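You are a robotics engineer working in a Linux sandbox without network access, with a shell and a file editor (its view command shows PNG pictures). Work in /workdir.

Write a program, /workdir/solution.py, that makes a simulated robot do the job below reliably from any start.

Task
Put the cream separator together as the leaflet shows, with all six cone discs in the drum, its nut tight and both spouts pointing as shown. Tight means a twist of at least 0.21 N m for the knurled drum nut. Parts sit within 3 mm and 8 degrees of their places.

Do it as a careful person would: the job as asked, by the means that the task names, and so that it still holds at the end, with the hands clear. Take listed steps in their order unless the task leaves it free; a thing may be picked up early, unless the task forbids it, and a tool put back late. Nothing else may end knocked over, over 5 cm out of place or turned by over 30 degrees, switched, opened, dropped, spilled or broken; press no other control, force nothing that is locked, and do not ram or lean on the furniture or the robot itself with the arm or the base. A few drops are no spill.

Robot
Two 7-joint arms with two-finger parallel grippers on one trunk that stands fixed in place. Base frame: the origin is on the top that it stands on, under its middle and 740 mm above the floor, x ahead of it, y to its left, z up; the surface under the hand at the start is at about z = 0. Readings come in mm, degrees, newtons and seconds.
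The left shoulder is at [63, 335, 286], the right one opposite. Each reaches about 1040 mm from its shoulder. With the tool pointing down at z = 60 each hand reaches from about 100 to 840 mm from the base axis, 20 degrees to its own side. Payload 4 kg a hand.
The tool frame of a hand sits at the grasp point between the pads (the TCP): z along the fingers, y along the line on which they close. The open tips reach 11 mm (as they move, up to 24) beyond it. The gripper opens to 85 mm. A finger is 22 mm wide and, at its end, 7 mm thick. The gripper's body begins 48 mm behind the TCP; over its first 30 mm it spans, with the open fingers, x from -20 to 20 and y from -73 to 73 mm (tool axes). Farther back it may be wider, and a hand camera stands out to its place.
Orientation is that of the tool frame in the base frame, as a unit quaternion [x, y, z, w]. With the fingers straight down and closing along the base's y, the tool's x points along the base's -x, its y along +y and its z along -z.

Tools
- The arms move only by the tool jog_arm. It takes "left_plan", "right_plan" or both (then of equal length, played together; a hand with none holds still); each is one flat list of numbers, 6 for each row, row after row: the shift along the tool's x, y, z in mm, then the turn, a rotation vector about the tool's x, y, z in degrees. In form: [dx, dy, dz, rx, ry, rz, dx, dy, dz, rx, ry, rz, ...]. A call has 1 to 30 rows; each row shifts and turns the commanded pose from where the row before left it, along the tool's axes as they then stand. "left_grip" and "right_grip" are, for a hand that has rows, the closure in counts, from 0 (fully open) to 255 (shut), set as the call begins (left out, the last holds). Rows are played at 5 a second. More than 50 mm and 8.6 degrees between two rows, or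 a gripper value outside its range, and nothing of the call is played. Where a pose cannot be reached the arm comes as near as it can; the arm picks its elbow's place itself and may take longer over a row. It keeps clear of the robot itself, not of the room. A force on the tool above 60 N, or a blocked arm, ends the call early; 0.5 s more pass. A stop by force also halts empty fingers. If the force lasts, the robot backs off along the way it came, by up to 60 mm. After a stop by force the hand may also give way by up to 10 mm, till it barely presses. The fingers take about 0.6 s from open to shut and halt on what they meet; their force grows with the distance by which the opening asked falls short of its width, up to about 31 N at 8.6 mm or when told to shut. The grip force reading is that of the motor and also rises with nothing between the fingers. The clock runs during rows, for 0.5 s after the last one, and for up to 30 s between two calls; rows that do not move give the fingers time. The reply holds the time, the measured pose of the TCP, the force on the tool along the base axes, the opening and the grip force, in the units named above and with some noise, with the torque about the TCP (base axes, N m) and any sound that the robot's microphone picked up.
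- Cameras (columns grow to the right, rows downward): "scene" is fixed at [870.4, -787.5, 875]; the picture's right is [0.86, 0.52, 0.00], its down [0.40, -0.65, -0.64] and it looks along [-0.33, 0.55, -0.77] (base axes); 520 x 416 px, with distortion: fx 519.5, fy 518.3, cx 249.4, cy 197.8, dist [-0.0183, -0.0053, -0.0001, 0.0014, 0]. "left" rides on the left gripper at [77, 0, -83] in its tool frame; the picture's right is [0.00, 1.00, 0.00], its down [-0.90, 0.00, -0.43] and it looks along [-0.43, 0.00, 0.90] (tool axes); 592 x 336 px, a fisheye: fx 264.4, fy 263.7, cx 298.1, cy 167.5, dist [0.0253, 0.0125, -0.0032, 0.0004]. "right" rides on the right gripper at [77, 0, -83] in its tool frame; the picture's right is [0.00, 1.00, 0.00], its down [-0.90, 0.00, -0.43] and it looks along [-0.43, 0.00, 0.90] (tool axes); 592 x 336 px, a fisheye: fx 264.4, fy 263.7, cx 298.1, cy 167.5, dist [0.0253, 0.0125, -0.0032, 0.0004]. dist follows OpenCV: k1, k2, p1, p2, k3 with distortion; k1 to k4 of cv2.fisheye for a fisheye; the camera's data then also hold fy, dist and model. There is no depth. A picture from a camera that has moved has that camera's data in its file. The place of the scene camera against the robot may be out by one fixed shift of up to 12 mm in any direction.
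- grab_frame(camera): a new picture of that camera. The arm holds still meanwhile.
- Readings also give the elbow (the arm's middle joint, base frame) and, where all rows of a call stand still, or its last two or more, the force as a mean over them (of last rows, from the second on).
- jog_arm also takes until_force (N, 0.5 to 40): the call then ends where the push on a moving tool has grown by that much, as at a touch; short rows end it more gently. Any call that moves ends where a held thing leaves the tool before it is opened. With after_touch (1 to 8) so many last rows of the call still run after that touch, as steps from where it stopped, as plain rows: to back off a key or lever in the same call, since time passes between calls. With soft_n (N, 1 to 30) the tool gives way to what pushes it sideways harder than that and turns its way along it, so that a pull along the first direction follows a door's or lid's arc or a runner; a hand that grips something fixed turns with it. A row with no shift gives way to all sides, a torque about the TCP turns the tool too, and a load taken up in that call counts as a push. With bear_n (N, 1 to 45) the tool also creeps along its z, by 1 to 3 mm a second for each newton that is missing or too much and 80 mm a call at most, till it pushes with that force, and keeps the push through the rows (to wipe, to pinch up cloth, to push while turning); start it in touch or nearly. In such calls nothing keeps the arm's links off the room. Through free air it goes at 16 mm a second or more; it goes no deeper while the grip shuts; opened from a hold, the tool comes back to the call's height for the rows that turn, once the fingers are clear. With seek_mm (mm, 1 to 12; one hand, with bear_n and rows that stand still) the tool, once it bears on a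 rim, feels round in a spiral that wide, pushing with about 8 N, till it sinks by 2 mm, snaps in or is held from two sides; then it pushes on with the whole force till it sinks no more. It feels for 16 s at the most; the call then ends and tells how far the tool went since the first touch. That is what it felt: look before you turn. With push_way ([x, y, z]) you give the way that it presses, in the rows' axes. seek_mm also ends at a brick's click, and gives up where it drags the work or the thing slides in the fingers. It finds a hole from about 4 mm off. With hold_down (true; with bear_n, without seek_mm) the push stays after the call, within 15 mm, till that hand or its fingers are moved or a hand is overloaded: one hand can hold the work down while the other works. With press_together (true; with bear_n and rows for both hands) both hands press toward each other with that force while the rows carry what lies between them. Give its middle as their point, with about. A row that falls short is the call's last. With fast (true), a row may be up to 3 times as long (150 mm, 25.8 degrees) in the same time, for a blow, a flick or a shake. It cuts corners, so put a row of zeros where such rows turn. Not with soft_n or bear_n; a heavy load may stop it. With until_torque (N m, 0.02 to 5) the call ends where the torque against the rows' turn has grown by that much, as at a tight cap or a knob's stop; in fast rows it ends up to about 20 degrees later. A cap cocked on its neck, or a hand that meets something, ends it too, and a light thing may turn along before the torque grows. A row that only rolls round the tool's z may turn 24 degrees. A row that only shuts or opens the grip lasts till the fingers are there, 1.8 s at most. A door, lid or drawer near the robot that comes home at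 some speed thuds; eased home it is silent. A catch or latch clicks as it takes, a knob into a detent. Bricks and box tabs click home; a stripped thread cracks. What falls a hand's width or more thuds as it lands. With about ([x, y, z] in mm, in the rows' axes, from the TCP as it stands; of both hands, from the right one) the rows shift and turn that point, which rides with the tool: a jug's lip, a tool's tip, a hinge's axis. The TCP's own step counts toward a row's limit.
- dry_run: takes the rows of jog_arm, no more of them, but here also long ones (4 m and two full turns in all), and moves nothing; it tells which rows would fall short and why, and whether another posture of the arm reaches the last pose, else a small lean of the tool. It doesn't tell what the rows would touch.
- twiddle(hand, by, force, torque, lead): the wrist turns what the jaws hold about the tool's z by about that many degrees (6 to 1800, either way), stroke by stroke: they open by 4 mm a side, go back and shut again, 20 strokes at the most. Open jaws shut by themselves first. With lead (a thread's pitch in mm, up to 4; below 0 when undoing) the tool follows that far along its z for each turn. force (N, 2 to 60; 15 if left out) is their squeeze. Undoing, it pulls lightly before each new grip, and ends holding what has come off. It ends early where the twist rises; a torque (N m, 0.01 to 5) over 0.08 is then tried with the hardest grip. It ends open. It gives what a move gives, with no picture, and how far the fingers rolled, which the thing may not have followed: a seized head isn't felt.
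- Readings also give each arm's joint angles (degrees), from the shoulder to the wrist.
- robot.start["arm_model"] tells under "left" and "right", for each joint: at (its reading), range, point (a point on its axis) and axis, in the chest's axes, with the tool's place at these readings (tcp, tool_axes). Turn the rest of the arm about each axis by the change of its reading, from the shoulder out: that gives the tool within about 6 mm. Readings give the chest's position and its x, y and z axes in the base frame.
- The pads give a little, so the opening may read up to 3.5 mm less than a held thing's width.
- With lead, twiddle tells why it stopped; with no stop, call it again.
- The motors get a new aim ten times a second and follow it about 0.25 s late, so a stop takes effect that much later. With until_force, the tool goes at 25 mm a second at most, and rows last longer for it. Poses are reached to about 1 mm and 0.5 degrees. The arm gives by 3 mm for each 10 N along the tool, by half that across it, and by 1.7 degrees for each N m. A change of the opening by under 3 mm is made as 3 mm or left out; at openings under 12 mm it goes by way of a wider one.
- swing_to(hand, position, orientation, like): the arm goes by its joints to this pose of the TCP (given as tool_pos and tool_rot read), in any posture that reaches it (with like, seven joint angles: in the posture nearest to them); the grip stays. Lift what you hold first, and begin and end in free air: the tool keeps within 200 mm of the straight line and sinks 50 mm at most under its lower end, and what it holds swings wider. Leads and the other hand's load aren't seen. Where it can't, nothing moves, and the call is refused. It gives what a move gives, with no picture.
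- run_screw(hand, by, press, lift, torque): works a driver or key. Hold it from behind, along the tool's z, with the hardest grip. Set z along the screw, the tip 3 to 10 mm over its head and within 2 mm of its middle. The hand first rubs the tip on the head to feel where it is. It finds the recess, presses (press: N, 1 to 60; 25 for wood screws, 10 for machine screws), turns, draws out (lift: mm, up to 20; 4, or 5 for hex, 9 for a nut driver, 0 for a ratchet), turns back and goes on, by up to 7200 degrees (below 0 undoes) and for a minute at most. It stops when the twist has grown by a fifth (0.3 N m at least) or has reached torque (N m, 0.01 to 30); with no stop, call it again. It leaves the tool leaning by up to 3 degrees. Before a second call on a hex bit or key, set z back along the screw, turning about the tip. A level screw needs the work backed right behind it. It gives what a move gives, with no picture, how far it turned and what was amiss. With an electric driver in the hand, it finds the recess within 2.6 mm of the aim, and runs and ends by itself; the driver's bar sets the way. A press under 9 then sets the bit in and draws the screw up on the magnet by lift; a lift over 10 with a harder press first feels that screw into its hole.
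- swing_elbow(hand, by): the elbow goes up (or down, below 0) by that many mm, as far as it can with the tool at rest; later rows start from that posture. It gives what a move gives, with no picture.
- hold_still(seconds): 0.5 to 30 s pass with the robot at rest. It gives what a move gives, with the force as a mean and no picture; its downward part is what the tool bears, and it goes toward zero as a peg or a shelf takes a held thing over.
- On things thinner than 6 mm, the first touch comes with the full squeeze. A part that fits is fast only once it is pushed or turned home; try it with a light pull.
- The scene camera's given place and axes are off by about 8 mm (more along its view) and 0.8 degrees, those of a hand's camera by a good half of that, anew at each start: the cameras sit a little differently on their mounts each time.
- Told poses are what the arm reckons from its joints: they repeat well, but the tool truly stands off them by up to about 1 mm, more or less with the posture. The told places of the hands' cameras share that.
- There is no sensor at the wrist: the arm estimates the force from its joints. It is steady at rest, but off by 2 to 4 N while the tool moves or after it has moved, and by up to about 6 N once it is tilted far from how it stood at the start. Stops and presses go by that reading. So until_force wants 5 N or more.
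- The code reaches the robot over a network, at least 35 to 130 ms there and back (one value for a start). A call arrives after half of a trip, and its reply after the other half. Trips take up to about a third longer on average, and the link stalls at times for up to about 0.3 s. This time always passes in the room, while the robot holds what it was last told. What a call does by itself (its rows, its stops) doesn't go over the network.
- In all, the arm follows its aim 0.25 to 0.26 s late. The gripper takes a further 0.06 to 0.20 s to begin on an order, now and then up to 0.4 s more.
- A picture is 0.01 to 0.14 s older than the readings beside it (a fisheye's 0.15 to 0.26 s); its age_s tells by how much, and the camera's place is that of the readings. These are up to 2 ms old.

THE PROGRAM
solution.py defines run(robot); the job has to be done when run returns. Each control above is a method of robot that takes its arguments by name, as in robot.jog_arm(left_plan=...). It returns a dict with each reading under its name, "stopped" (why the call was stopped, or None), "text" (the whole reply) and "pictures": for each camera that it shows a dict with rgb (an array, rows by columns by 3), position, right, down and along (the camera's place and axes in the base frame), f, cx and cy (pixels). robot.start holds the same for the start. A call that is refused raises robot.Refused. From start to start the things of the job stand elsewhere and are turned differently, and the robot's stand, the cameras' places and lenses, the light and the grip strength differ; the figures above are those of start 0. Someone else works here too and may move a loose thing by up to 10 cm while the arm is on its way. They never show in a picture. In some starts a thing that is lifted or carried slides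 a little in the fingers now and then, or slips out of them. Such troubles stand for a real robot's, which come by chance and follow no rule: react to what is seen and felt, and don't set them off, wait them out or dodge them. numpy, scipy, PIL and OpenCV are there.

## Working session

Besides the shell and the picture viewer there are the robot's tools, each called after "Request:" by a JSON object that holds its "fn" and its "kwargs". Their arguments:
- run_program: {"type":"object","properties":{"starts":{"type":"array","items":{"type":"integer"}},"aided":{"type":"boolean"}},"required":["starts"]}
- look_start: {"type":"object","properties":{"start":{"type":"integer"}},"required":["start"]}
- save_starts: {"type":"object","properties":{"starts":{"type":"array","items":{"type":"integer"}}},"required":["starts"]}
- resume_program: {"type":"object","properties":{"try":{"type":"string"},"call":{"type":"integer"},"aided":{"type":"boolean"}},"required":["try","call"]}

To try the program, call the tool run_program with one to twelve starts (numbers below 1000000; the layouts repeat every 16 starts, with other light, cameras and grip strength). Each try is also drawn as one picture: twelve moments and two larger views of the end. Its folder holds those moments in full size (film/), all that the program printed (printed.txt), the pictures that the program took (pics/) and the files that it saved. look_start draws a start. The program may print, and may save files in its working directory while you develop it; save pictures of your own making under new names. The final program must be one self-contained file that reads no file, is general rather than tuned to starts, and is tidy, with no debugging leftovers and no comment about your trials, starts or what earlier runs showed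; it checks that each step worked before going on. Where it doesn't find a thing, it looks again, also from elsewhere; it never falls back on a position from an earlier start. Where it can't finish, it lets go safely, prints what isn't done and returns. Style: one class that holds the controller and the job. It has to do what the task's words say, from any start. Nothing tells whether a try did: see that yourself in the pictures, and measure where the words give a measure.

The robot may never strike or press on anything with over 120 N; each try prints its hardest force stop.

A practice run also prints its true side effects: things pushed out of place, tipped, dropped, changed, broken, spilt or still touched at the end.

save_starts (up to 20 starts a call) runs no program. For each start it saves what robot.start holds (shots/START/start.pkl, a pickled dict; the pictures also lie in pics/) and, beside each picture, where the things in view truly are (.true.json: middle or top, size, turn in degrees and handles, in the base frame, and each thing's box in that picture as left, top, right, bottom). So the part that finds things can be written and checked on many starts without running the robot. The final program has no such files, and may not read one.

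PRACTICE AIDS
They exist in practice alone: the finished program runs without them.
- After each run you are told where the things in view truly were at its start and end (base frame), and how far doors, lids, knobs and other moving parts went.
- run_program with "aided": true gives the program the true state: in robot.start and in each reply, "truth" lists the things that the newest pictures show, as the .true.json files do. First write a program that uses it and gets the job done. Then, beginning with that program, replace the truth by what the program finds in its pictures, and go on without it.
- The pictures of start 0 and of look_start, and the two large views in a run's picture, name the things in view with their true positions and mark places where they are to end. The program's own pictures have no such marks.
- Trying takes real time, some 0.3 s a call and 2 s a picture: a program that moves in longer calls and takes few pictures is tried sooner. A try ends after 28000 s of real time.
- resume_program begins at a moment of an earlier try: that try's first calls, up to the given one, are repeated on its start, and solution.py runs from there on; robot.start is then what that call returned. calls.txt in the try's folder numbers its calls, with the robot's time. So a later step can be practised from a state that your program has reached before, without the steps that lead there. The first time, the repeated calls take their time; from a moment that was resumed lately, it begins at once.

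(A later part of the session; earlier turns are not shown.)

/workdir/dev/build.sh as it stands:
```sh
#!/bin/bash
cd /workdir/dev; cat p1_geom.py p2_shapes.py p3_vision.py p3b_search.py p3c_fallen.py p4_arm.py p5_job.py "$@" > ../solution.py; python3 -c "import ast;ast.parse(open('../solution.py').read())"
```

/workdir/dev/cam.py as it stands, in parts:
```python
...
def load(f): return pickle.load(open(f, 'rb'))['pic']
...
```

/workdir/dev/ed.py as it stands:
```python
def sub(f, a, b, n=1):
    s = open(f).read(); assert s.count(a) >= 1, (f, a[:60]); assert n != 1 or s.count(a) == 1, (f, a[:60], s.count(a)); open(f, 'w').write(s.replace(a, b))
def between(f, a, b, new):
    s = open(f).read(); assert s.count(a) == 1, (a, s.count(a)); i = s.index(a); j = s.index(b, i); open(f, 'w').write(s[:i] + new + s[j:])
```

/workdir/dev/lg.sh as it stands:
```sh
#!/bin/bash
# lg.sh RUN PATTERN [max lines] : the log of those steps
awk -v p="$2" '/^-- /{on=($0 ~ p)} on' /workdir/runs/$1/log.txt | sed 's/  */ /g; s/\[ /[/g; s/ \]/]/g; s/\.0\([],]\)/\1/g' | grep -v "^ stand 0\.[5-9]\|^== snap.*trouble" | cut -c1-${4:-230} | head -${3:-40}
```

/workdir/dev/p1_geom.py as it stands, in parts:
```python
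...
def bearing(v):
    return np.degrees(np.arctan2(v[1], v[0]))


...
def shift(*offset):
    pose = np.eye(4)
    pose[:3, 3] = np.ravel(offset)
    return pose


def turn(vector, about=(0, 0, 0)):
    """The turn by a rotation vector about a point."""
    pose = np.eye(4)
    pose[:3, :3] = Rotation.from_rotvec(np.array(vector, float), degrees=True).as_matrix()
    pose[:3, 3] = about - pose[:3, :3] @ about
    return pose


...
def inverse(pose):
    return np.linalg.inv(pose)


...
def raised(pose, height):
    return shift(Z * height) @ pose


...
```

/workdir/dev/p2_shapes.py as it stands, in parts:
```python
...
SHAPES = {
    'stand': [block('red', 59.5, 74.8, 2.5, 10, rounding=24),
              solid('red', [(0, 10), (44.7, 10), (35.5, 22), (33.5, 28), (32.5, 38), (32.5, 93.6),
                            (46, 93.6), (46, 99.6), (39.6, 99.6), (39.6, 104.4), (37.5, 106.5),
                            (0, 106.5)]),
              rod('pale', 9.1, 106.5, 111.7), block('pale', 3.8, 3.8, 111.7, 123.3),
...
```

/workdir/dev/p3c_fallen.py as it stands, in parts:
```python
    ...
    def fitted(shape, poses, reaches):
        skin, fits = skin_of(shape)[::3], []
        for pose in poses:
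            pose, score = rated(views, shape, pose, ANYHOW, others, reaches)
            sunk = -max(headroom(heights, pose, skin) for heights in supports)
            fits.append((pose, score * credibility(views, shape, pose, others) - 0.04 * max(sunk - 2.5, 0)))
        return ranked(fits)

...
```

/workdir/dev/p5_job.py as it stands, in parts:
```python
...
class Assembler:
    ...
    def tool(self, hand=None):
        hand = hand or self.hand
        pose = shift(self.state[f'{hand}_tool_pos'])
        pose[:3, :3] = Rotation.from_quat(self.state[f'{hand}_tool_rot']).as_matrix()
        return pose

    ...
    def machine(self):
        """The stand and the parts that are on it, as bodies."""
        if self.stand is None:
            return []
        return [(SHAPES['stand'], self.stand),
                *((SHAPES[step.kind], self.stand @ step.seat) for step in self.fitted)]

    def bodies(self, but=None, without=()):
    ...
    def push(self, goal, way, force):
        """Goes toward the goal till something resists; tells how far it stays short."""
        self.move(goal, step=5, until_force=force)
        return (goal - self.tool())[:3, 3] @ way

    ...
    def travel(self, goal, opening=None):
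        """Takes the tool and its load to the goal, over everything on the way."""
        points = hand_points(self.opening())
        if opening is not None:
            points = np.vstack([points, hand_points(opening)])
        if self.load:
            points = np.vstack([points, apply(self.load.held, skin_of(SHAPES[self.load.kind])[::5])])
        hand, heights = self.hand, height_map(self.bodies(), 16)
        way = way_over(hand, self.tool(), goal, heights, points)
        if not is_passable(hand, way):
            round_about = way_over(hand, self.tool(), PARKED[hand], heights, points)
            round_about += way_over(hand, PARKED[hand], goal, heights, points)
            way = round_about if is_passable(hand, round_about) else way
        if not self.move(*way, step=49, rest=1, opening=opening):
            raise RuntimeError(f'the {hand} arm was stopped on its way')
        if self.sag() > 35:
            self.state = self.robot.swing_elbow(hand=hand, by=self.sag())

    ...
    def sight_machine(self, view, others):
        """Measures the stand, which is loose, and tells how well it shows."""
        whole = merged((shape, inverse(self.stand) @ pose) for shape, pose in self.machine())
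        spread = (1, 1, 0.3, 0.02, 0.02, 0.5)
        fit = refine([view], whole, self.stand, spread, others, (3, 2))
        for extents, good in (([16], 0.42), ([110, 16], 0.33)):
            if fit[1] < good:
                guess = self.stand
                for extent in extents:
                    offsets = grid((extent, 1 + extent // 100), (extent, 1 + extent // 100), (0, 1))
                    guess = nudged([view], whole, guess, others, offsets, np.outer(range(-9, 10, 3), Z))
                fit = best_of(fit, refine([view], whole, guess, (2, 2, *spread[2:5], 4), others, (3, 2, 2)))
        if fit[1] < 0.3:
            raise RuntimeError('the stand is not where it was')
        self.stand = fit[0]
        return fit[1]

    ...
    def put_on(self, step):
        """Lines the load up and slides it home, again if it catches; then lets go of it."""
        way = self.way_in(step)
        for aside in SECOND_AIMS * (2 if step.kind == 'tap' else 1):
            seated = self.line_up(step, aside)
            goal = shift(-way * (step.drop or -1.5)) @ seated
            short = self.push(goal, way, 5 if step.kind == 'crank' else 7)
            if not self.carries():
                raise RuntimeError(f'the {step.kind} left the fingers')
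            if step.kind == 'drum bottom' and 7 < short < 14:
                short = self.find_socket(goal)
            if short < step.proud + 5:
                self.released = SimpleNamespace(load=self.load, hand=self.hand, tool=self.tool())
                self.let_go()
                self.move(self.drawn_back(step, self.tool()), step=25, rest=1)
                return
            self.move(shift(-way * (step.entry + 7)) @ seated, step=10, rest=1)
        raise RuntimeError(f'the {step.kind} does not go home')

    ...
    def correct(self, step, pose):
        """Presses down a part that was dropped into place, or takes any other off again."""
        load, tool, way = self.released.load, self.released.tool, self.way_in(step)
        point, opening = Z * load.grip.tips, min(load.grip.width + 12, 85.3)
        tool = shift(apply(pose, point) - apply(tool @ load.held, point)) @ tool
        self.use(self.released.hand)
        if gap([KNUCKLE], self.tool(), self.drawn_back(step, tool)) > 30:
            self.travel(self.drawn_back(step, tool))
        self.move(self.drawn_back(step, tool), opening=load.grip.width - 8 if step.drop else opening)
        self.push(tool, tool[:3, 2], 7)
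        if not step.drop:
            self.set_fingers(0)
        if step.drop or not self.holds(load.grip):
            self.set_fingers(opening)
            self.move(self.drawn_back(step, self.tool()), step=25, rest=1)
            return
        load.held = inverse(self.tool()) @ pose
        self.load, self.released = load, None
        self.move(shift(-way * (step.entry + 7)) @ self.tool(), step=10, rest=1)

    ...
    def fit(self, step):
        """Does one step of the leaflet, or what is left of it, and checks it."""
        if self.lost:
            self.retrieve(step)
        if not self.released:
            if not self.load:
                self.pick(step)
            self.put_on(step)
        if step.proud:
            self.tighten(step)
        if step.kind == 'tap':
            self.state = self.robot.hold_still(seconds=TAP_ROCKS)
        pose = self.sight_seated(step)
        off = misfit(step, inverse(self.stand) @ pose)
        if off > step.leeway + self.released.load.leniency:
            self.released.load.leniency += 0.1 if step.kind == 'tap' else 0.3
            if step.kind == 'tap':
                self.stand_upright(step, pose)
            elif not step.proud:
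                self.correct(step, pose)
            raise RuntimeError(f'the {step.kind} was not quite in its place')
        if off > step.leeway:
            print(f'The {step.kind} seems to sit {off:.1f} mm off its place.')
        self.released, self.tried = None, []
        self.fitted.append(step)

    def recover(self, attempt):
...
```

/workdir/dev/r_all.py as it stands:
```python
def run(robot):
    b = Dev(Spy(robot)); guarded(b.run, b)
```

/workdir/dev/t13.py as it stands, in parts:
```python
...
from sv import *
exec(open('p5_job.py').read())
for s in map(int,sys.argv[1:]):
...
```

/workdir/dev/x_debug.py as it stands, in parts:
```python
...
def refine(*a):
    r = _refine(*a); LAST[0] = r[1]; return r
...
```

```bash
cd /workdir/runs; sed -n '/-- 11 skim/,/-- 13/p' 049_start124/log.txt | cut -c1-170 | grep -v '^    \[\]' | head -150
```

```text
-- 11 skim milk spout
  plan left merit 52.9 wide 85 grip 79.4/62.5 lean 0 [637.2 302.   85.2] z[-0.  0.] yaw 0.6
  fit skim milk spout 0.71 [637.4 301.8   9.9] z[0. 0.] yaw -89.6
  moved 0.4  loc p0282_l_skim_milk_spout []
  push short -0.7 off [-1.  -0.2 -0.7] F [-1.8, 0.0, -1.1] n 284
  shut 78.4
  picked l pos [637.0, 302.1, 117.1] open 78.4 34.0 q [12, 46, 19, 73, -15, 62, 8] elb -7 n 288
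  held 0.51 d [ 0.5 -0.4  0.4] [ 0.2 -0.4  4. ] open 78.0 p0290_l_skim_milk_spout [] [528.7  15.  207.9]
  stand 0.43 d [ 0.5  0.3 -0. ] yaw 86.1 []
  held 0.52 d [ 0.1  0.1 -0.2] [-0.2  0.  -0.1] open 78.0 p0293_l_skim_milk_spout [] [528.3  14.8 202. ]
  stand 0.45 d [-0.1 -0.1  0. ] yaw 86.3 []
   ![294] stopped in row 4 (left hand): the held thing left the tool; the commanded pose is now the measured one
  push short 87.4 off [ 0.6 -0.3 87.4] F [-2.1, -1.3, -1.0] n 294
Trying again: the skim milk spout left the fingers.
  trouble l pos [528.8, 14.3, 262.4] open 40.8 2.5 q [49, 38, 32, 63, -18, 82, -71] elb -10 n 294
== snap 294 t=565.1 cpu=86 trouble
-- 11 skim milk spout
  HUNT [530.  15. 186.]
  anyhow e36 0.73 [528.  14. 140.] tilt 0
  examined 0.72 p0302_l_skim_milk_spout
  found [528.1  13.9 101. ] z[0.1 0.2] yaw -58.9 tilt 0 []
  stand 0.51 d [-0.3 -0.2  0. ] yaw 86.3 []
  stand 0.51 d [-0.1 -1.  -0.1] yaw 86.4 []
  check 0.76 [ 0.  -0.1 -0. ] z[-0.2 -0.1] yaw -15.4 misfit 9.6 p0305_l_skim_milk_spout []
  push short -1.0 off [ 0.9 -0.2 -1. ] F [-0.7, -2.8, -0.8] n 308
  shut 78.8
Trying again: the skim milk spout was not quite in its place.
  trouble l pos [527.9, 13.8, 278.7] open 78.8 33.6 q [49, 38, 33, 60, -19, 85, -71] elb -10 n 310
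== snap 310 t=621.1 cpu=109 trouble
-- 11 skim milk spout
  HUNT [528.  15. 203.]
  anyhow e36 0.76 [528.  14. 140.] tilt 0
  examined 0.76 p0318_l_skim_milk_spout
  found [528.3  13.6 100.8] z[0.1 0.2] yaw -49.1 tilt 0 []
  stand 0.52 d [0.1 0.8 0.1] yaw 86.4 []
  stand 0.54 d [ 0.2 -0.5 -0. ] yaw 86.4 []
  check 0.74 [ 0.4 -0.4  0.4] z[-0.1 -0.1] yaw -5.6 misfit 3.5 p0321_l_skim_milk_spout []
  push short 0.0 off [-0.2  0.4  0. ] F [-2.3, -1.1, -0.2] n 324
  shut 78.4
Trying again: the skim milk spout was not quite in its place.
  trouble l pos [528.9, 13.8, 278.8] open 78.4 33.6 q [51, 40, 38, 59, -23, 87, -84] elb -15 n 326
== snap 326 t=676.9 cpu=131 trouble
   ![327] heard: thud
-- 11 skim milk spout
  HUNT [528.  14. 202.]
  anyhow e36 0.77 [528.  15. 140.] tilt 0
  examined 0.75 p0334_l_skim_milk_spout
  found [528.4  15.2 100.5] z[0.1 0.1] yaw -53.5 tilt 0 []
  stand 0.52 d [-0.4  0.4  0.1] yaw 86.4 []
  stand 0.53 d [ 0.3 -0.5 -0.2] yaw 86.4 []
  check 0.68 [-0.2  0.5  0.3] z[-0.3 -0. ] yaw -10.1 misfit 6.3 p0337_l_skim_milk_spout []
  push short 0.3 off [-0.4 -0.4  0.3] F [-1.6, -1.6, 0.1] n 340
  shut 41.6
Trying again: the skim milk spout was not quite in its place.
  trouble l pos [529.1, 14.2, 222.6] open 85.2 0.0 q [54, 42, 41, 67, -27, 79, -86] elb -20 n 343
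== snap 343 t=737.7 cpu=158 trouble
-- 11 skim milk spout
  stand 0.52 d [0.  0.4 0.1] yaw 86.4 []
  stand 0.53 d [ 0.3 -1.1 -0.2] yaw 86.5 []
  check 0.66 [-1.1  0.2  0.1] z[-0.4 -0.1] yaw -8.6 misfit 5.4 p0346_l_skim_milk_spout []
  push short 0.3 off [-0.3 -0.   0.3] F [-1.3, -2.5, 0.2] n 349
  shut 78.4
Trying again: the skim milk spout was not quite in its place.
  trouble l pos [527.4, 14.6, 279.9] open 78.4 33.6 q [53, 40, 42, 59, -26, 88, -87] elb -19 n 351
== snap 351 t=757.8 cpu=161 trouble
   ![352] heard: thud
-- 11 skim milk spout
  HUNT [527.  15. 203.]
  anyhow e36 0.74 [529.  14. 140.] tilt 0
  examined 0.74 p0359_l_skim_milk_spout
  found [528.7  13.7 100.5] z[-0.   0.1] yaw -39.4 tilt 0 []
  stand 0.53 d [-0.6  1.3  0. ] yaw 86.4 []
  check 0.87 [ 0.8 -0.7  0.4] z[ 0.2 -0.3] yaw 4.0 misfit 2.5 p0360_l_skim_milk_spout []
== snap 360 t=774.4 cpu=186 skim milk spout
-- 12 cream spout
  plan left merit 53.5 wide 27 grip 8.9/29 lean 0 [524.4 222.6  63.6] z[-0.  0.] yaw -12.2
  fit cream spout 0.65 [532.2 261.5  10. ] z[ 0. -0.] yaw 90.7
  moved 3.2  loc p0362_l_cream_spout []
  push short 0.1 off [ 0.4 -0.5  0.1] F [-2.1, -1.9, 0.4] n 364
  shut 9.2
  picked l pos [522.8, 223.0, 96.4] open 9.2 33.3 q [25, 37, 20, 98, -16, 47, 15] elb -6 n 366
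   ![367] stopped in row 4 (left hand): the held thing left the tool; the commanded pose is now the measured one
Trying again: the left arm was stopped on its way.
  trouble l pos [512.5, 143.3, 163.7] open 0.0 24.1 q [32, 32, 15, 91, -9, 57, 20] elb -2 n 367
== snap 367 t=807.5 cpu=187 trouble
-- 12 cream spout
  HUNT [534. 176. 110.]
  anyhow e18 0.62 [532. 217.  35.] tilt 1
  anyhow e10 0.71 [532. 217.  33.] tilt 0
  examined 0.71 p0382_l_cream_spout
  found [532.3 216.7  10.1] z[-0.  0.] yaw 81.1 tilt 0 []
  plan left merit 52.5 wide 27 grip 8.9/29 lean 0 [546.5 180.2  63.8] z[ 0. -0.] yaw 21.1
  moved 1.0  loc p0384_l_cream_spout []
  push short -0.5 off [-0.4  0.6 -0.5] F [-2.5, -0.2, -0.1] n 386
  shut 9.2
  picked l pos [545.8, 180.2, 96.3] open 9.2 34.3 q [18, 39, 1, 90, -1, 49, -36] elb -1 n 390
  held 0.52 d [-1.2 -0.5 -0.3] [ 0.6 -0.5 -1.3] open 9.2 p0392_l_cream_spout [] [527.4  15.1 209.6]
  stand 0.41 d [ 0.1 -0.  -0. ] yaw 90.4 []
  held 0.52 d [-0.1 -0.1 -0. ] [ 0.1 -0.1  0. ] open 9.2 p0395_l_cream_spout [] [528.3  14.6 201.7]
  stand 0.42 d [-0.  -0.3 -0.1] yaw 90.3 []
  push short 1.7 off [-0.1  0.3  1.7] F [-3.3, -3.0, 3.4] n 396
  stand 0.52 d [-0.   0.4  0. ] yaw 90.2 []
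  check 0.48 [-0.6 -0.2  0.7] z[0.2 0.2] yaw 0.1 misfit 0.8 p0399_l_cream_spout []
== snap 399 t=886.4 cpu=217 cream spout
-- 13 float chamber
```

```bash
cd /workdir/runs; sed -n '/-- 0 crank/,/-- 1 drum/p' 049_start123/log.txt | cut -c1-170 | grep -v '^    \[\]' | head -90; echo ======; sed -n '/-- 11 skim/,/-- 12/p' 049_start114/log.txt | cut -c1-170 | head -20
```

```text
-- 0 crank
  plan left merit 52.7 wide 26 grip 7.9/21 lean 90 [460.1 124.5  42.6] z[-26.9  -1. ] yaw 2.2
  fit crank 0.91 [481.7 104.5  20.7] z[-2.3 57.3] yaw -177.7
  moved 0.9  loc p0032_l_crank []
  push short -0.2 off [-0.2 -0.6 -0.2] F [0.9, 0.8, 0.2] n 34
  shut 8.1
  picked l pos [458.9, 124.9, 74.6] open 8.1 40.3 q [26, 52, 12, 76, -19, 79, -10] elb -2 n 36
  held 0.66 d [-0.   0.2 -1.2] [ 0.  -1.7  2.6] open 8.1 p0039_l_crank [] [519.6   8.9  74.2]
  stand 0.61 d [ 1.1 -0.7  0.7] yaw 89.7 []
  held 0.66 d [ 0.2 -0.1 -0.3] [ 0.1  0.7 -0.2] open 8.1 p0041_l_crank [] [521.3   1.   75.7]
  stand 0.64 d [-0.8  0.3  0.2] yaw 89.8 []
   ![44] stopped in row 4 (left hand): touch
  push short 32.1 off [-0.6 32.1 -0.2] F [0.2, 3.2, 1.1] n 44
  held 0.69 d [ 0.1 -0.2 -0.1] [ 0.1  0.5 -0.3] open 8.1 p0046_l_crank [] [521.5   1.4  76.1]
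  stand 0.64 d [-0.  -0.2  0.3] yaw 89.8 []
   ![49] stopped in row 4 (left hand): touch
  push short 32.4 off [-0.5 32.4 -0.4] F [-2.1, 2.2, 2.3] n 49
  held 0.69 d [0. 0. 0.] [ 0.1  0.1 -0.1] open 8.1 p0051_l_crank [] [521.2   0.7  76.6]
  stand 0.66 d [-0.2  0.5  0. ] yaw 89.7 []
   ![53] stopped in row 4 (left hand): touch
  push short 33.1 off [ 0.5 33.1 -0.2] F [-1.0, 4.0, 2.1] n 53
  held 0.72 d [-0.   0.  -0.1] [ 0.   0.2 -0. ] open 8.1 p0055_l_crank [] [521.5   1.5  75. ]
  stand 0.66 d [-0.   0.2  0. ] yaw 89.7 []
   ![58] stopped in row 9 (left hand): touch
  push short 6.5 off [-0.2  6.5  0. ] F [-0.8, 1.4, 3.1] n 58
  held 0.69 d [0.1 0.1 0.1] [ 0.1 -0.2  0.1] open 8.1 p0060_l_crank [] [519.5   2.6  76.7]
  stand 0.64 d [-0.5 -0.4 -0. ] yaw 89.7 []
   ![63] stopped in row 3 (left hand): touch
  push short 33.3 off [ 0.5 33.3 -0.5] F [-0.5, 2.8, 1.3] n 63
  held 0.71 d [-0.1 -0.   0.1] [-0. -0. -0.] open 8.1 p0065_l_crank [] [520.9   1.6  77.6]
  stand 0.66 d [0.5 0.2 0.1] yaw 89.7 []
   ![68] stopped in row 4 (left hand): touch
  push short 31.3 off [ 0.7 31.3  0.5] F [-0.8, 2.5, 2.5] n 68
  held 0.70 d [-0.  -0.   0.1] [-0.   0.1 -0. ] open 8.1 p0070_l_crank [] [519.3   1.9  74.5]
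  stand 0.65 d [-0.  -0.4  0. ] yaw 89.7 []
   ![72] stopped in row 4 (left hand): touch
  push short 34.6 off [ 0.6 34.6  0. ] F [-1.8, 3.7, 2.2] n 72
  held 0.71 d [ 0. -0. -0.] [ 0.  0. -0.] open 8.1 p0074_l_crank [] [522.8   1.   75.8]
  stand 0.65 d [ 0.   0.2 -0. ] yaw 89.7 []
   ![76] stopped in row 9 (left hand): touch
  push short 5.7 off [0.9 5.7 0.4] F [0.8, 1.2, 3.2] n 76
  held 0.67 d [0.1 0.1 0. ] [ 0.  -0.2  0.1] open 8.1 p0078_l_crank [] [517.8   2.1  76.6]
  stand 0.64 d [-0.1  0.2  0. ] yaw 89.8 []
   ![80] stopped in row 4 (left hand): touch
  push short 32.9 off [-0.2 32.9  1.3] F [0.7, 5.5, 1.1] n 80
  held 0.69 d [-0.1 -0.1  0.1] [-0.  -0.  -0.1] open 8.1 p0082_l_crank [] [520.5   1.6  72.6]
  stand 0.65 d [0.5 0.1 0.1] yaw 89.8 []
   ![84] stopped in row 4 (left hand): touch
  push short 32.7 off [-0.6 32.7 -1.2] F [-0.9, 5.4, 1.7] n 84
Trying again: the crank does not go home.
  trouble l pos [501.4, 21.3, 57.3] open 8.1 39.8 q [70, 57, 12, 124, -58, -54, -10] elb -4 n 85
== snap 85 t=152.3 cpu=48 trouble
  unfold l pos [471.4, 448.7, 301.6] open 8.1 39.8 q [15, 19, 44, 88, -13, 77, 30] elb -9 n 86
  unfolded l pos [469.9, 450.4, 300.3] open 8.1 39.3 q [-32, 18, -22, 87, 7, 75, 9] elb -4 n 87
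-- 0 crank
  held 0.70 d [ 0.  0. -0.] [0.  0.  0.1] open 8.1 p0090_l_crank [] [520.4   8.5  77.6]
  stand 0.68 d [-0.2  0.4 -0.1] yaw 89.8 []
   ![93] stopped in row 4 (left hand): touch
  push short 32.2 off [ 0.3 32.2 -0.1] F [0.4, 3.8, 0.6] n 93
  held 0.70 d [-0. -0. -0.] [-0.  0.  0.] open 8.1 p0095_l_crank [] [519.8   2.2  76.8]
  stand 0.64 d [-0.4 -0.  -0.2] yaw 89.8 []
   ![98] stopped in row 4 (left hand): touch
  push short 31.6 off [ 0.2 31.6 -0.1] F [-0.4, 2.2, 2.5] n 98
  held 0.71 d [ 0.  -0.1  0.1] [ 0.  -0.  -0.1] open 8.1 p0100_l_crank [] [520.3   2.2  76. ]
  stand 0.65 d [ 0.5 -0.3  0.1] yaw 89.8 []
   ![102] stopped in row 4 (left hand): touch
  push short 32.3 off [ 0.  32.3 -0.1] F [0.4, 4.3, 4.2] n 102
  held 0.70 d [ 0.  -0.1 -0.1] [-0.   0.3 -0.1] open 8.1 p0104_l_crank [] [520.8   1.3  75.4]
  stand 0.64 d [ 0.3 -1.   0.2] yaw 89.8 []
  push short 3.6 off [-0.3  3.6 -0.4] F [-2.1, 8.3, 0.7] n 107
  stand 0.62 d [-0.6  0.8 -0.1] yaw 89.7 []
  check 0.70 [-0.  -0.2  0.5] z[ 2.1 -0.1] yaw 0.1 misfit 1.3 p0110_l_crank []
== snap 110 t=186.8 cpu=48 crank
-- 1 drum bottom
======
-- 11 skim milk spout
  plan right merit 46.9 wide 85 grip 79.4/62.5 lean 0 [633.5  71.8  85.5] z[-0.  0.] yaw 5.1
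  unfold r pos [469.8, -451.0, 299.5] open 41.6 0.0 q [-53, 26, -56, 86, 22, 79, -4] elb -24 n 263
  unfolded r pos [470.1, -449.7, 300.2] open 41.6 0.0 q [-1, 17, 20, 88, -5, 75, 22] elb -2 n 264
  fit skim milk spout 0.78 [634.   70.9   9.9] z[ 0. -0.] yaw -99.9
  moved 1.0  loc p0266_r_skim_milk_spout []
  push short 0.2 off [-0.3 -0.6  0.2] F [0.6, 1.0, 2.7] n 268
  shut 0.0
Trying again: the fingers did not close on the skim milk spout.
  trouble r pos [633.6, 70.9, 117.6] open 85.3 0.0 q [37, 66, 11, 27, -10, 86, -26] elb 3 n 271
    []
== snap 271 t=548.5 cpu=61 trouble
-- 11 skim milk spout
  plan right merit 46.3 wide 85 grip 79.4/62.5 lean 0 [634.   70.9  85.3] z[-0.  0.] yaw -24.9
  fit skim milk spout 0.81 [643.1  71.5   9.9] z[ 0. -0.] yaw -97.1
  moved 13.8  loc p0273_r_skim_milk_spout []
  plan right merit 41.8 wide 85 grip 79.4/62.5 lean 0 [643.1  71.5  85.3] z[-0.  0.] yaw -52.2
  fit skim milk spout 0.79 [643.   71.6   9.9] z[ 0. -0.] yaw -97.0
  moved 0.3  loc p0275_r_skim_milk_spout []
  push short -0.6 off [-0.5  0.5 -0.6] F [-1.1, 0.5, 3.1] n 277
```

```bash
cd /workdir/runs; sed -n '/-- 15 milk/,/-- 16/p' 049_start121/log.txt | cut -c1-170 | grep -v '^    \[\]' | head -70; echo =====;  sed -n '/-- 0 crank/,/-- 1 drum/p' 049_start124/log.txt | cut -c1-170 | grep -v '^    \[\]' | head -40
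```

```text
-- 15 milk tank
  plan left merit 51.6 wide 24 grip 5.5/60 lean 6 [541.  270.9 101. ] z[ 1.4 -2.6] yaw -14.9
  fit milk tank 0.73 [559.  327.4   6. ] z[0.3 8.4] yaw 89.9
  moved 1.2  loc p0342_l_milk_tank []
  push short -0.4 off [-0.5 -0.6 -0.3] F [1.4, -0.2, -0.2] n 344
  shut 4.5
  picked l pos [541.7, 270.7, 132.4] open 4.5 22.4 q [12, 33, 10, 95, -11, 50, 19] elb -2 n 347
   ![348] heard: thud | stopped in row 10 (left hand): the held thing left the tool; the commanded pose is now the measured one
Trying again: the left arm was stopped on its way.
  trouble l pos [485.1, -7.0, 279.0] open 0.0 18.8 q [34, 30, -6, 71, 3, 74, 46] elb 0 n 348
== snap 348 t=654.0 cpu=71 trouble
-- 15 milk tank
  HUNT [553.  -8. 193.]
  anyhow e18 0.63 [613.   9.  62.] tilt 68
  anyhow e10 0.68 [613.   9.  61.] tilt 68
  examined 0.68 p0362_l_milk_tank
  found [604.3  36.5  49.8] z[ 15.7 -50.8] yaw 11.3 tilt 68 []
  plan right merit -85.8 wide 24 grip 5.5/75 lean 31 [691.3 -13.7 108.1] z[-8.6 33.9] yaw -53.5
  moved 1.1  loc p0365_r_milk_tank []
  push short -0.7 off [-0.2  0.5 -0.4] F [2.6, 2.0, 0.6] n 367
  shut 2.8
  held 0.49 d [-0.6  1.8 -2.5] [-1.7 -0.5 -0.6] open 2.8 p0370_r_milk_tank [] [603.7  34.   84.8]
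  picked r pos [692.7, -13.5, 140.5] open 2.8 20.4 q [10, 66, -1, 36, -36, 81, -61] elb -2 n 370
  NO MEETING
  SET DOWN
  plan right merit 53.4 wide 24 grip 5.5/60 lean 6 [269.8 -53.7  84.5] z[ 4.8 -4. ] yaw 50.0
  place [ 325. -100.    0.] z[0. 0.] yaw 20.0 tilt 0 tool [365.1 -39.8  89.7] z[ 19.9 -21.7] yaw -36.5
   ![372] stopped in row 6 (right hand): touch
  push short 9.8 off [0.6 0.6 9.8] F [0.0, 0.5, -2.6] n 372
Trying again: the milk tank needed another grip.
  trouble r pos [340.8, -13.6, 149.4] open 16.8 0.0 q [80, 35, 18, 99, 21, 60, -115] elb -2 n 374
== snap 374 t=721.8 cpu=88 trouble
-- 15 milk tank
  plan right merit 53.4 wide 24 grip 5.5/60 lean 6 [269.8 -53.7  84.5] z[ 4.8 -4. ] yaw 50.0
  fit milk tank 0.86 [324.6 -97.7  -0. ] z[-0.  0.] yaw 20.0
  moved 2.4  loc p0376_r_milk_tank []
  push short 0.5 off [-0.4  0.3  0.5] F [0.0, 1.8, -0.3] n 378
  shut 5.5
  picked r pos [269.7, -50.7, 117.8] open 5.5 23.2 q [48, 23, -12, 119, 17, 39, -23] elb -1 n 380
  held 0.51 d [ 2.3  1.8 -2. ] [-1.2  1.5 -0.1] open 5.5 p0382_r_milk_tank [] [ 518.1 -184.6  258.4]
  stand 0.52 d [ 0.4 -0.2 -0. ] yaw 95.1 []
  held 0.60 d [-0.5  0.2  0.4] [-0.5 -1.8  0.1] open 5.5 p0384_r_milk_tank [] [ 517.7 -183.1  246.6]
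  stand 0.54 d [ 0.1  0.  -0. ] yaw 95.2 []
  held 0.59 d [ 0.2 -0.1 -0.1] [-0.1  0.2 -0. ] open 5.5 p0386_r_milk_tank [] [ 518.5 -183.   247.2]
  stand 0.55 d [ 0.   0.2 -0. ] yaw 95.3 []
  push short 1.3 off [0.2 0.6 1.3] F [1.9, 3.1, 1.6] n 387
  stand 0.49 d [-0.3 -0.3  0. ] yaw 95.3 []
  check 0.71 [ 0.6 -0.1 -0.4] z[ 0.5 -0.2] yaw 0.1 misfit 1.1 p0390_r_milk_tank []
== snap 390 t=745.1 cpu=93 milk tank
-- 16 tap
=====
-- 0 crank
  plan left merit 46.7 wide 26 grip 7.9/21 lean 90 [434.5 236.1  42.6] z[-26.9  -0.1] yaw 0.2
  fit crank 0.83 [457.3 217.3  20.7] z[-0.6 57.3] yaw -179.4
  moved 2.4  loc p0032_l_crank []
  push short -0.9 off [-0.4  0.4 -0.9] F [-1.8, -3.3, 1.3] n 34
  shut 8.0
   ![37] stopped in row 2 (left hand): the held thing left the tool; the commanded pose is now the measured one
Trying again: the crank did not come up.
  trouble l pos [435.4, 237.8, 75.3] open 0.0 27.8 q [17, 47, 12, 89, -13, 73, 0] elb -4 n 37
== snap 37 t=103.9 cpu=63 trouble
-- 0 crank
  HUNT [457. 217.  53.]
  anyhow e18 0.74 [430. 245.  22.] tilt 92
  anyhow e10 0.75 [430. 245.  21.] tilt 90
  examined 0.75 p0051_l_crank
  found [460.9 218.   20.6] z[-0.9 57.3] yaw -179.1 tilt 90 []
  plan left merit 43.6 wide 26 grip 7.9/21 lean 90 [438.9 238.6  42.5] z[-26.9  -0.4] yaw 0.9
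  moved 1.2  loc p0053_l_crank []
  push short 0.0 off [-0.7 -0.1  0. ] F [-2.1, -2.4, -0.4] n 55
  shut 8.0
  picked l pos [437.9, 238.9, 74.5] open 8.0 33.4 q [12, 47, 5, 87, -8, 73, -4] elb -1 n 57
  held 0.51 d [ 0.2  0.  -0.2] [ 0.  -0.3 -0. ] open 8.0 p0059_l_crank [] [534.3 111.6  74.3]
  stand 0.50 d [ 0.9 -0.5  0.4] yaw 86.3 []
   ![62] stopped in row 9 (left hand): touch
  push short 2.0 off [0. 2. 0.] F [1.0, 3.7, -2.6] n 62
  stand 0.58 d [-0.8  0.4  0. ] yaw 86.5 []
  check 0.65 [ 0.  -0.5  0.7] z[ 2.6 -0.3] yaw 0.2 misfit 1.7 p0065_l_crank []
== snap 65 t=162.6 cpu=72 crank
-- 1 drum bottom
```

```bash
cd /workdir/dev; cat > t34.py <<'EOF'
import glob,pickle,re,numpy as np
for d in sorted(glob.glob('/workdir/runs/04[69]*')+glob.glob('/workdir/runs/037*')+glob.glob('/workdir/runs/05*')):
    try: L=open(d+'/log.txt').read()
    except: continue
    seg=L[L.index('-- 0 crank'):L.index('-- 1 drum')] if '-- 1 drum' in L else ''
    pushes=re.findall(r'stand .*\n(?:   !.*\n)?  push short (\S+)',seg)
    zs=[]
    for m in re.finditer(r'== snap (\d+) .*cpu=\d+ (.*)',L):
        if m[2] in('survey','crank','drum bottom','drum hood','cream spout','milk tank','tap'):
            try: zs.append(round(float(pickle.load(open(f'{d}/snap{m[1]}.pkl','rb'))['stand'][2,3]),1))
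            except Exception as e: zs.append('?')
    print(d[-12:],pushes,zs)
EOF
python3 t34.py
```

```text
/037_start48 ['2.3'] [0.1, 0.4, 0.4, 0.2, 0.1, 0.3]
/037_start49 ['2.0'] [0.0, 0.0, 0.1, 0.3, 0.2, 0.3, 0.3]
/037_start50 ['31.0', '2.2'] [0.5, 1.0, 1.0, 1.3, 1.0, 1.0, 1.0]
/037_start51 ['31.7', '2.2'] [0.2, 0.8, 0.8, 0.4, 0.4, 0.8, 0.7]
/037_start52 ['1.6'] [0.2, 0.6, 0.6, 0.5, 0.5, 0.6, 0.4]
/037_start53 ['2.0'] [0.4, 0.9, 0.9, 0.7, 0.8, 0.9, 0.9]
/037_start54 ['2.2'] [0.1, 0.5, 0.5, 0.1, 0.3, 0.2, 0.3]
/037_start56 ['31.4', '2.1'] [-0.0, 0.6, 0.5, -0.1, -0.2, -0.0, -0.0]
/037_start58 ['2.4'] [0.0, 0.1, -0.1, -1.2, -1.0, -0.7, -0.8]
/037_start60 ['2.2'] [0.3, 0.8, 0.8, 0.4, 0.5, 0.7, 0.5]
/037_start62 ['2.1'] [0.0, 0.4, 0.4, 0.1]
/037_start63 ['2.1'] [0.3, 0.2, 0.2]
046_start102 ['31.9', '2.4'] [0.1, 1.1, 1.0, 0.5, 0.3, 0.4, 0.4]
046_start103 ['1.7'] [0.2, 0.6, 0.6, 0.7, 0.6, 0.7, 0.6]
046_start104 ['1.5'] [0.2, -0.0, -0.0, -0.4, -0.4, -0.1, -0.2]
046_start105 ['1.6'] [0.2, -0.2, -0.1, 0.1, 0.1, 0.2, 0.1]
046_start106 ['2.2'] [0.2, 0.6, 0.6, 0.3, 0.3, 0.7, 0.6]
046_start107 ['1.9'] [0.4, 0.4, 0.4, 0.7, 0.8, 0.8, 0.8]
046_start108 ['1.0'] [-0.0, -0.4, -0.3, 0.2, 0.2, 0.3, 0.1]
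046_start109 ['31.1', '31.4', '31.8', '2.0'] [0.1, 1.3, 1.2, 0.0, -0.1, 0.3, 0.2]
046_start110 ['1.2'] [0.4, 0.4, 0.5, 0.7, 0.8, 0.8, 0.7]
046_start111 ['9.3', '2.3'] [0.1, 0.6, 0.5, 0.4, 0.4, 0.6, 0.6]
046_start112 ['31.5', '1.9'] [-0.1, 0.0, 0.1, 0.4, 0.5, 0.5, 0.4]
046_start113 ['2.0'] [0.1, -0.0, 0.0, 0.2, 0.2, 0.4, 0.3]
049_start114 ['2.0'] [-0.0, -0.0, -0.0, 0.2, 0.0, -0.0, 0.0]
049_start115 ['31.4', '1.9'] [0.1, 1.4, 1.3, 0.4, 0.2, 0.4, 0.4]
049_start116 ['1.8'] [0.3, 0.5, 0.5, 0.7, 0.6, 0.9, 0.8]
049_start117 ['2.1'] [0.1, -0.0, 0.0, 0.0, 0.2, 0.1, 0.0]
049_start118 ['1.5'] [0.0, 0.4, 0.4, 0.4, 0.5, 0.3, 0.2]
049_start119 ['31.9', '2.8'] [0.2, 1.2, 1.2, 0.4, 0.3, 0.5, 0.3]
049_start120 ['2.1'] [0.2, 0.2, 0.2, 0.1, 0.5, 0.5, 0.4]
049_start121 ['1.7'] [0.1, 0.0, 0.1, 0.6, 0.6, 0.6, 0.5]
049_start122 ['31.6', '1.9'] [0.3, 0.5, 0.5, 0.0, -0.1, 0.2, 0.2]
049_start123 ['32.1', '32.4', '33.1', '6.5', '33.3', '31.3', '34.6', '5.7', '32.9', '32.7', '32.2', '31.6', '32.3', '3.6'] [0.3, 1.8, 1.6, 0.5, 0.4, 0.6, 0.4]
049_start124 ['2.0'] [0.1, 0.5, 0.6, 0.6, 0.3, 0.3, 0.2]
049_start125 ['30.5', '1.7'] [0.2, -0.2, -0.2, -0.4, -0.5, -0.4, -0.5]
```

```bash
cd /workdir/runs; for d in 037_start50 037_start51 037_start56 037_start49; do echo == $d; sed -n '/-- 0 crank/,/-- 1 drum/p' $d/log.txt | cut -c1-230 | grep -E 'held|stand|push|check' ; done
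```

```text
== 037_start50
  push short -0.2 off [-0.1 -0.3 -0.2] F [1.0, -0.2, 1.6] n 39
  held 0.56 d [ 0.3  0.1 -0.4] [-0.1  0.1 -0.1] open 7.9 p0043_l_crank ['T[519.0, -55.0, 48.0] y90.0 t0 z[10.0, 86.0]'] [519.1 -89.7  74.9]
  stand 0.64 d [ 0.8 -0.1  0.2] yaw 89.8 ['T[520.0, -175.0, 62.0] y90.0 t0 z[0.0, 124.0]']
  push short 31.0 off [ 0.3 31.  -0.5] F [-1.3, -4.5, -1.3] n 45
  held 0.55 d [ 0.1 -0.1 -0.3] [-0.1  0.2 -0.1] open 7.9 p0047_l_crank ['T[520.0, -63.0, 49.0] y90.0 t0 z[11.0, 87.0]'] [519.7 -97.2  76.4]
  stand 0.62 d [ 0.2 -0.4  0.4] yaw 90.0 ['T[520.0, -175.0, 62.0] y90.0 t0 z[0.0, 124.0]']
  push short 2.2 off [ 0.1  2.2 -1. ] F [-1.4, -1.1, -2.0] n 49
  stand 0.64 d [ 0.1  0.6 -0.2] yaw 90.0 ['T[520.0, -175.0, 62.0] y90.0 t0 z[0.0, 124.0]']
  check 0.68 [-0.  -0.5  0.5] z[ 2.3 -0.1] yaw 0.1 misfit 1.5 p0052_l_crank ['T[520.0, -102.0, 47.0] y90.0 t2 z[8.0, 87.0]']
== 037_start51
  push short -0.6 off [ 0.2 -0.3 -0.6] F [-0.5, -1.3, -0.3] n 33
  held 0.68 d [ 0.5 -0.1 -0.5] [-0.2  0.4 -0.5] open 8.1 p0037_l_crank ['T[513.0, -60.0, 48.0] y89.0 t0 z[10.0, 86.0]'] [512.6 -94.8  74.7]
  stand 0.60 d [ 0.9 -0.   0.2] yaw 88.5 ['T[510.0, -180.0, 62.0] y89.0 t0 z[0.0, 124.0]']
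  push short 31.7 off [ 1.4 31.7 -0.8] F [2.3, 0.2, -0.4] n 40
  held 0.66 d [ 0.  -0.1 -0.2] [-0.1  0.1 -0.2] open 8.1 p0042_l_crank ['T[513.0, -68.0, 48.0] y88.0 t1 z[10.0, 87.0]'] [ 513.2 -103.1   75.6]
  stand 0.60 d [-0.1 -0.5  0.3] yaw 88.5 ['T[510.0, -180.0, 62.0] y89.0 t0 z[0.0, 124.0]']
  push short 2.2 off [ 0.5  2.2 -1. ] F [1.4, 2.9, -1.4] n 43
  stand 0.64 d [0.2 0.6 0. ] yaw 88.6 ['T[510.0, -180.0, 62.0] y89.0 t0 z[0.0, 124.0]']
  check 0.70 [-0.  -0.4  0.6] z[ 2.5 -0.3] yaw 0.2 misfit 1.6 p0046_l_crank ['T[513.0, -108.0, 47.0] y89.0 t2 z[8.0, 87.0]']
== 037_start56
  push short -0.4 off [ 0.3 -0.6 -0.4] F [-1.0, 0.8, 0.9] n 33
  held 0.54 d [ 0.5 -0.4 -0.3] [-0.1  0.5 -0.1] open 7.9 p0039_l_crank ['T[551.0, -54.0, 48.0] y83.0 t0 z[10.0, 86.0]'] [546.6 -89.2  75.1]
  stand 0.64 d [-0.2 -0.5  0.4] yaw 83.0 ['T[537.0, -175.0, 62.0] y83.0 t0 z[0.0, 124.0]']
  push short 31.4 off [ 3.9 31.2  0.1] F [2.5, 1.2, -2.5] n 42
  held 0.59 d [-0.  -0.2 -0.2] [-0.1  0.2 -0. ] open 7.9 p0044_l_crank ['T[550.0, -63.0, 49.0] y83.0 t0 z[10.0, 87.0]'] [546.  -97.5  75.6]
  stand 0.65 d [ 0.3 -0.4  0.4] yaw 83.1 ['T[537.0, -175.0, 62.0] y83.0 t0 z[0.0, 124.0]']
  push short 2.1 off [ 0.3  2.1 -0.5] F [1.4, 4.4, -2.3] n 47
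  stand 0.68 d [-0.3  0.9 -0.3] yaw 83.1 ['T[537.0, -175.0, 62.0] y83.0 t0 z[0.0, 124.0]']
  check 0.70 [-0.  -0.4  0.4] z[2.4 0. ] yaw -0.3 misfit 1.7 p0050_l_crank ['T[546.0, -103.0, 47.0] y83.0 t2 z[8.0, 87.0]']
== 037_start49
  push short 0.1 off [-0.   0.7  0.1] F [1.4, -1.2, 0.1] n 39
  held 0.58 d [ 0.7 -0.7 -0.4] [0.2 0.2 0.2] open 8.1 p0043_l_crank ['T[552.0, 47.0, 47.0] y88.0 t0 z[9.0, 85.0]'] [551.5  12.5  74.2]
  stand 0.67 d [ 0.2 -0.6  0. ] yaw 88.9 ['T[550.0, -74.0, 62.0] y89.0 t0 z[0.0, 124.0]']
  push short 2.0 off [-0.4  2.   0.3] F [-0.9, 2.9, 2.4] n 46
  stand 0.60 d [ 0.6  0.4 -0. ] yaw 88.7 ['T[550.0, -74.0, 62.0] y89.0 t0 z[0.0, 124.0]']
  check 0.70 [0.1 0.  0.8] z[1.7 0.4] yaw 0.6 misfit 1.2 p0049_l_crank ['T[551.0, -1.0, 47.0] y89.0 t2 z[8.0, 87.0]']
```

```bash
cd /workdir/dev; cat e21.py; cat lh.sh; cat mock2.py | head -40; grep -h "left the tool" ../runs/04[69]*/log.txt ../runs/037*/log.txt | cut -c1-80
```

```text
class Dropper(Dev):
    plan_drop = None
    def drop(s, why):
        s.plan_drop = None; s.play([np.zeros(6)] * 5, min(s.opening() + 14, 85.3))
        print('  DROP', why, s.load.kind, (s.tool() @ s.load.held)[:3, 3].round()); raise RuntimeError('the part was dropped on purpose')
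    def move(s, *goals, **o):
        d = s.plan_drop
        if d and s.load and d[0] == 'carry' and o.get('step') == 49:
            super().move(*goals[:max(1, int(np.ceil(d[1] * len(goals))))], **o); s.drop('carry')
        if d and s.load and d[0] == 'lower' and o.get('until_force') and s.load.grip.to_seat and norm((goals[0] - s.stand)[:2, 3]) < 120 and s.tool()[2, 3] > 60:
            a = s.tool(); super().move(shift((goals[0] - a)[:3, 3] * d[1] * 0.4 + s.rng.normal(0, 1.2, 3)) @ a, step=5); s.drop('lower')
        return super().move(*goals, **o)
    def fit(s, step):
        if s.current is not step:
            s.current = step; s.plan_drop = ('carry', s.rng.uniform(0.1, 1.0)) if s.rng.uniform() < 0.65 else ('lower', s.rng.uniform())
        super().fit(step)
    def assemble(s):
        try: super().assemble()
        except LookupError as e:
            if s.current.kind != 'crank' or s.load: raise
            print('Giving up: crank skipped', e); del LEAFLET[0]; s.lost = s.released = None; super().assemble()
def run(robot):
    b = Dropper(Spy(robot)); b.current = None
    b.rng = np.random.default_rng(int(abs(robot.start['right_joint angles'][0] * 1000 + robot.start['pictures']['scene']['f'] * 100)))
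    LEAFLET[:] = [LEAFLET[k] for k in SUBSETS[int(b.rng.integers(len(SUBSETS)))]]
    guarded(b.run, b)
SUBSETS = [(0, 1, 2, 3, 4, 5, 9, 10), (11, 12, 13, 14, 15, 16)]
#!/bin/bash
# lh.sh RUN PATTERN [first] [count] : the rescue story of those steps
./lg.sh $1 "$2" 1000 400 | grep -v "unfold\|^ fit\|^ push\|^ moved\|^ \[\]\|anyhow\|^--\|^ picked\|^ trouble\|SET DOWN\|HUNT\|^ shut\|^ stand\|^Trying again: the part was\|another grip" | sed "s/p0[0-9]*_[lr]_[a-z_]*//; s/merit //; s/ wide [0-9]*//; s/\.[0-9]\b//g; s/ yaw / y/g; s/\[\.\]//" | tail -n +${3:-1} | head -${4:-30} | cut -c1-170
"""mock with faked hunts: catches crashes in the recovery"""
src=open('/workdir/dev/mock.py').read().split("os.makedirs")[0]; exec(src)
rng=np.random.default_rng(int(sys.argv[2]))
def fake(views,kind,place,extent,supports,others):
    if extent==36: return G['shift'](0,0,0),0.1
    if extent==18:
        t=rng.choice([x for x in G['TILTS_AT_REST'].get(kind,(0,90,180)) if x>=0]); 
        LASTP[:]=[G['resting'](kind,G['shift'](rng.uniform(380,420),stand[1,3]+rng.uniform(20,60),0)@G['turn'](G['Z']*rng.uniform(0,360))@G['turn'](G['X']*(t if kind not in SEEN else 90*(kind=='crank')+85*(kind=='tap'))))]; SEEN.add(kind)
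    return LASTP[0],0.7
LASTP=[]; SEEN=set(); G['_fit_anyhow']=fake
cand=G['candidates']; G['candidates']=lambda l,sh,a,f,n=8: cand(l,sh) if n==8 else [np.eye(4)]
_co=A.close_on
def co(s,t,p): W[0]=p.grip.width; return _co(s,t,p)
A.close_on=co; G['showing_through']=lambda *a:0
G['SUBSETS'][:]=[G['SUBSETS'][int(sys.argv[2])%2]]
os.makedirs('/tmp/mock',exist_ok=True); os.chdir('/tmp/mock'); G['run'](Mock('/workdir/runs/006_start4'))
   ![206] stopped in row 2 (right hand): the held thing left the tool; the comma
   ![309] stopped in row 1 (right hand): the held thing left the tool; the comma
   ![72] stopped in row 2 (right hand): the held thing left the tool; the comman
   ![239] stopped in row 1 (right hand): the held thing left the tool; the comma
   ![84] stopped in row 1 (right hand): the held thing left the tool; the comman
   ![348] heard: thud | stopped in row 10 (left hand): the held thing left the t
   ![37] stopped in row 2 (left hand): the held thing left the tool; the command
   ![294] stopped in row 4 (left hand): the held thing left the tool; the comman
   ![367] stopped in row 4 (left hand): the held thing left the tool; the comman
   ![444] heard: thud | stopped in row 10 (left hand): the held thing left the t
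   ![65] stopped in row 4 (right hand): the held thing left the tool; the comman
   ![229] stopped in row 1 (right hand): the held thing left the tool; the comma
   ![386] stopped in row 15 (right hand): the held thing left the tool; the comm
   ![325] heard: thud | stopped in row 9 (left hand): the held thing left the to
   ![395] stopped in row 9 (right hand): the held thing left the tool; the comma
```

```bash
cd /workdir/dev; cat > /tmp/e.py <<'EOF'
import sys; sys.path.insert(0,'/workdir/dev')
from ed import *
f='p5_job.py'
sub(f, """        load.held = inverse(self.tool()) @ pose
        self.load, self.released = load, None
""", """        load.held, load.gone, load.unseen = inverse(self.tool()) @ pose, False, 0
        self.load, self.released = load, None
""")
sub(f, """        self.fitted.append(step)
""", """        turned = bearing((inverse(self.stand @ step.seat) @ pose)[:3, 0])
        self.fitted.append(SimpleNamespace(kind=step.kind, seat=step.seat @ turn(Z * turned)))
""")
sub(f, """                *((SHAPES[step.kind], self.stand @ step.seat) for step in self.fitted)]
""", """                *((SHAPES[part.kind], self.stand @ part.seat) for part in self.fitted)]
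""")
sub(f, """        spread = (1, 1, 0.3, 0.02, 0.02, 0.5)
        fit = refine([view], whole, self.stand, spread, others, (3, 2))
""", """        spread, on_table = (1, 1, 0.3, 0.02, 0.02, 0.5), raised(self.stand, -self.stand[2, 3])
        fit = refine([view], whole, on_table, spread, others, (3, 2))
""")
sub(f, """                guess = self.stand
                for extent in extents:
""", """                guess = on_table
                for extent in extents:
""")
sub(f, """            if step.kind == 'drum bottom' and 7 < short < 14:
""", """            if step.kind == 'crank' and 4 < short < 12:
                short = self.push(shift(way * short) @ self.tool(), way, 5)
            if step.kind == 'drum bottom' and 7 < short < 14:
""")
sub(f, """            raise RuntimeError(f'the {hand} arm was stopped on its way')
""", """            raise RuntimeError(f'the {self.load.kind} left the fingers' if self.load and self.load.gone
                               else f'the {hand} arm was stopped on its way')
""")
sub('e21.py', "        print('  DROP', why,", "        s.load.gone = True; print('  DROP', why,")
EOF
python3 /tmp/e.py; grep -n "gone" p5_job.py
```

```text
208:        return self.holds(self.load.grip) and not self.load.gone
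254:                self.load.gone = True
297:            raise RuntimeError(f'the {self.load.kind} left the fingers' if self.load and self.load.gone
584:            self.load.gone |= kind == 'sealing ring'
798:                               held=inverse(self.tool()) @ thing.pose, gone=False, unseen=0, offers=0,
1067:        load.held, load.gone, load.unseen = inverse(self.tool()) @ pose, False, 0
```

```bash
cd /workdir/dev; export OMP_NUM_THREADS=1 OPENBLAS_NUM_THREADS=1; ./build.sh x_debug.py r_all.py; python3 mock.py 6; ./build.sh x_debug.py e21.py; (python3 mock2.py 6 0 | tail -1 | cut -c1-300; python3 mock2.py 6 1 | tail -1| cut -c1-300)
```

```text
17 fitted; finished ; t 449.2000000000001 ['skim milk spout needed another grip.']
8 fitted; finished ; t 1162.3999999999985 ['part was dropped on purpose.', 'and can take the crank as it lies.', 'crank needed another grip.', 'part was dropped on purpose.', 'part was dropped on purpose.', 'part was dropped on purpose.', 'and can take the cone disc as it lies.', 'and can take the c
6 fitted; finished ; t 554.6000000000003 ['part was dropped on purpose.', 'skim milk spout needed another grip.', 'skim milk spout needed another grip.', 'part was dropped on purpose.', 'cream spout needed another grip.', 'part was dropped on purpose.', 'part was dropped on purpose.', 'part was drop
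```

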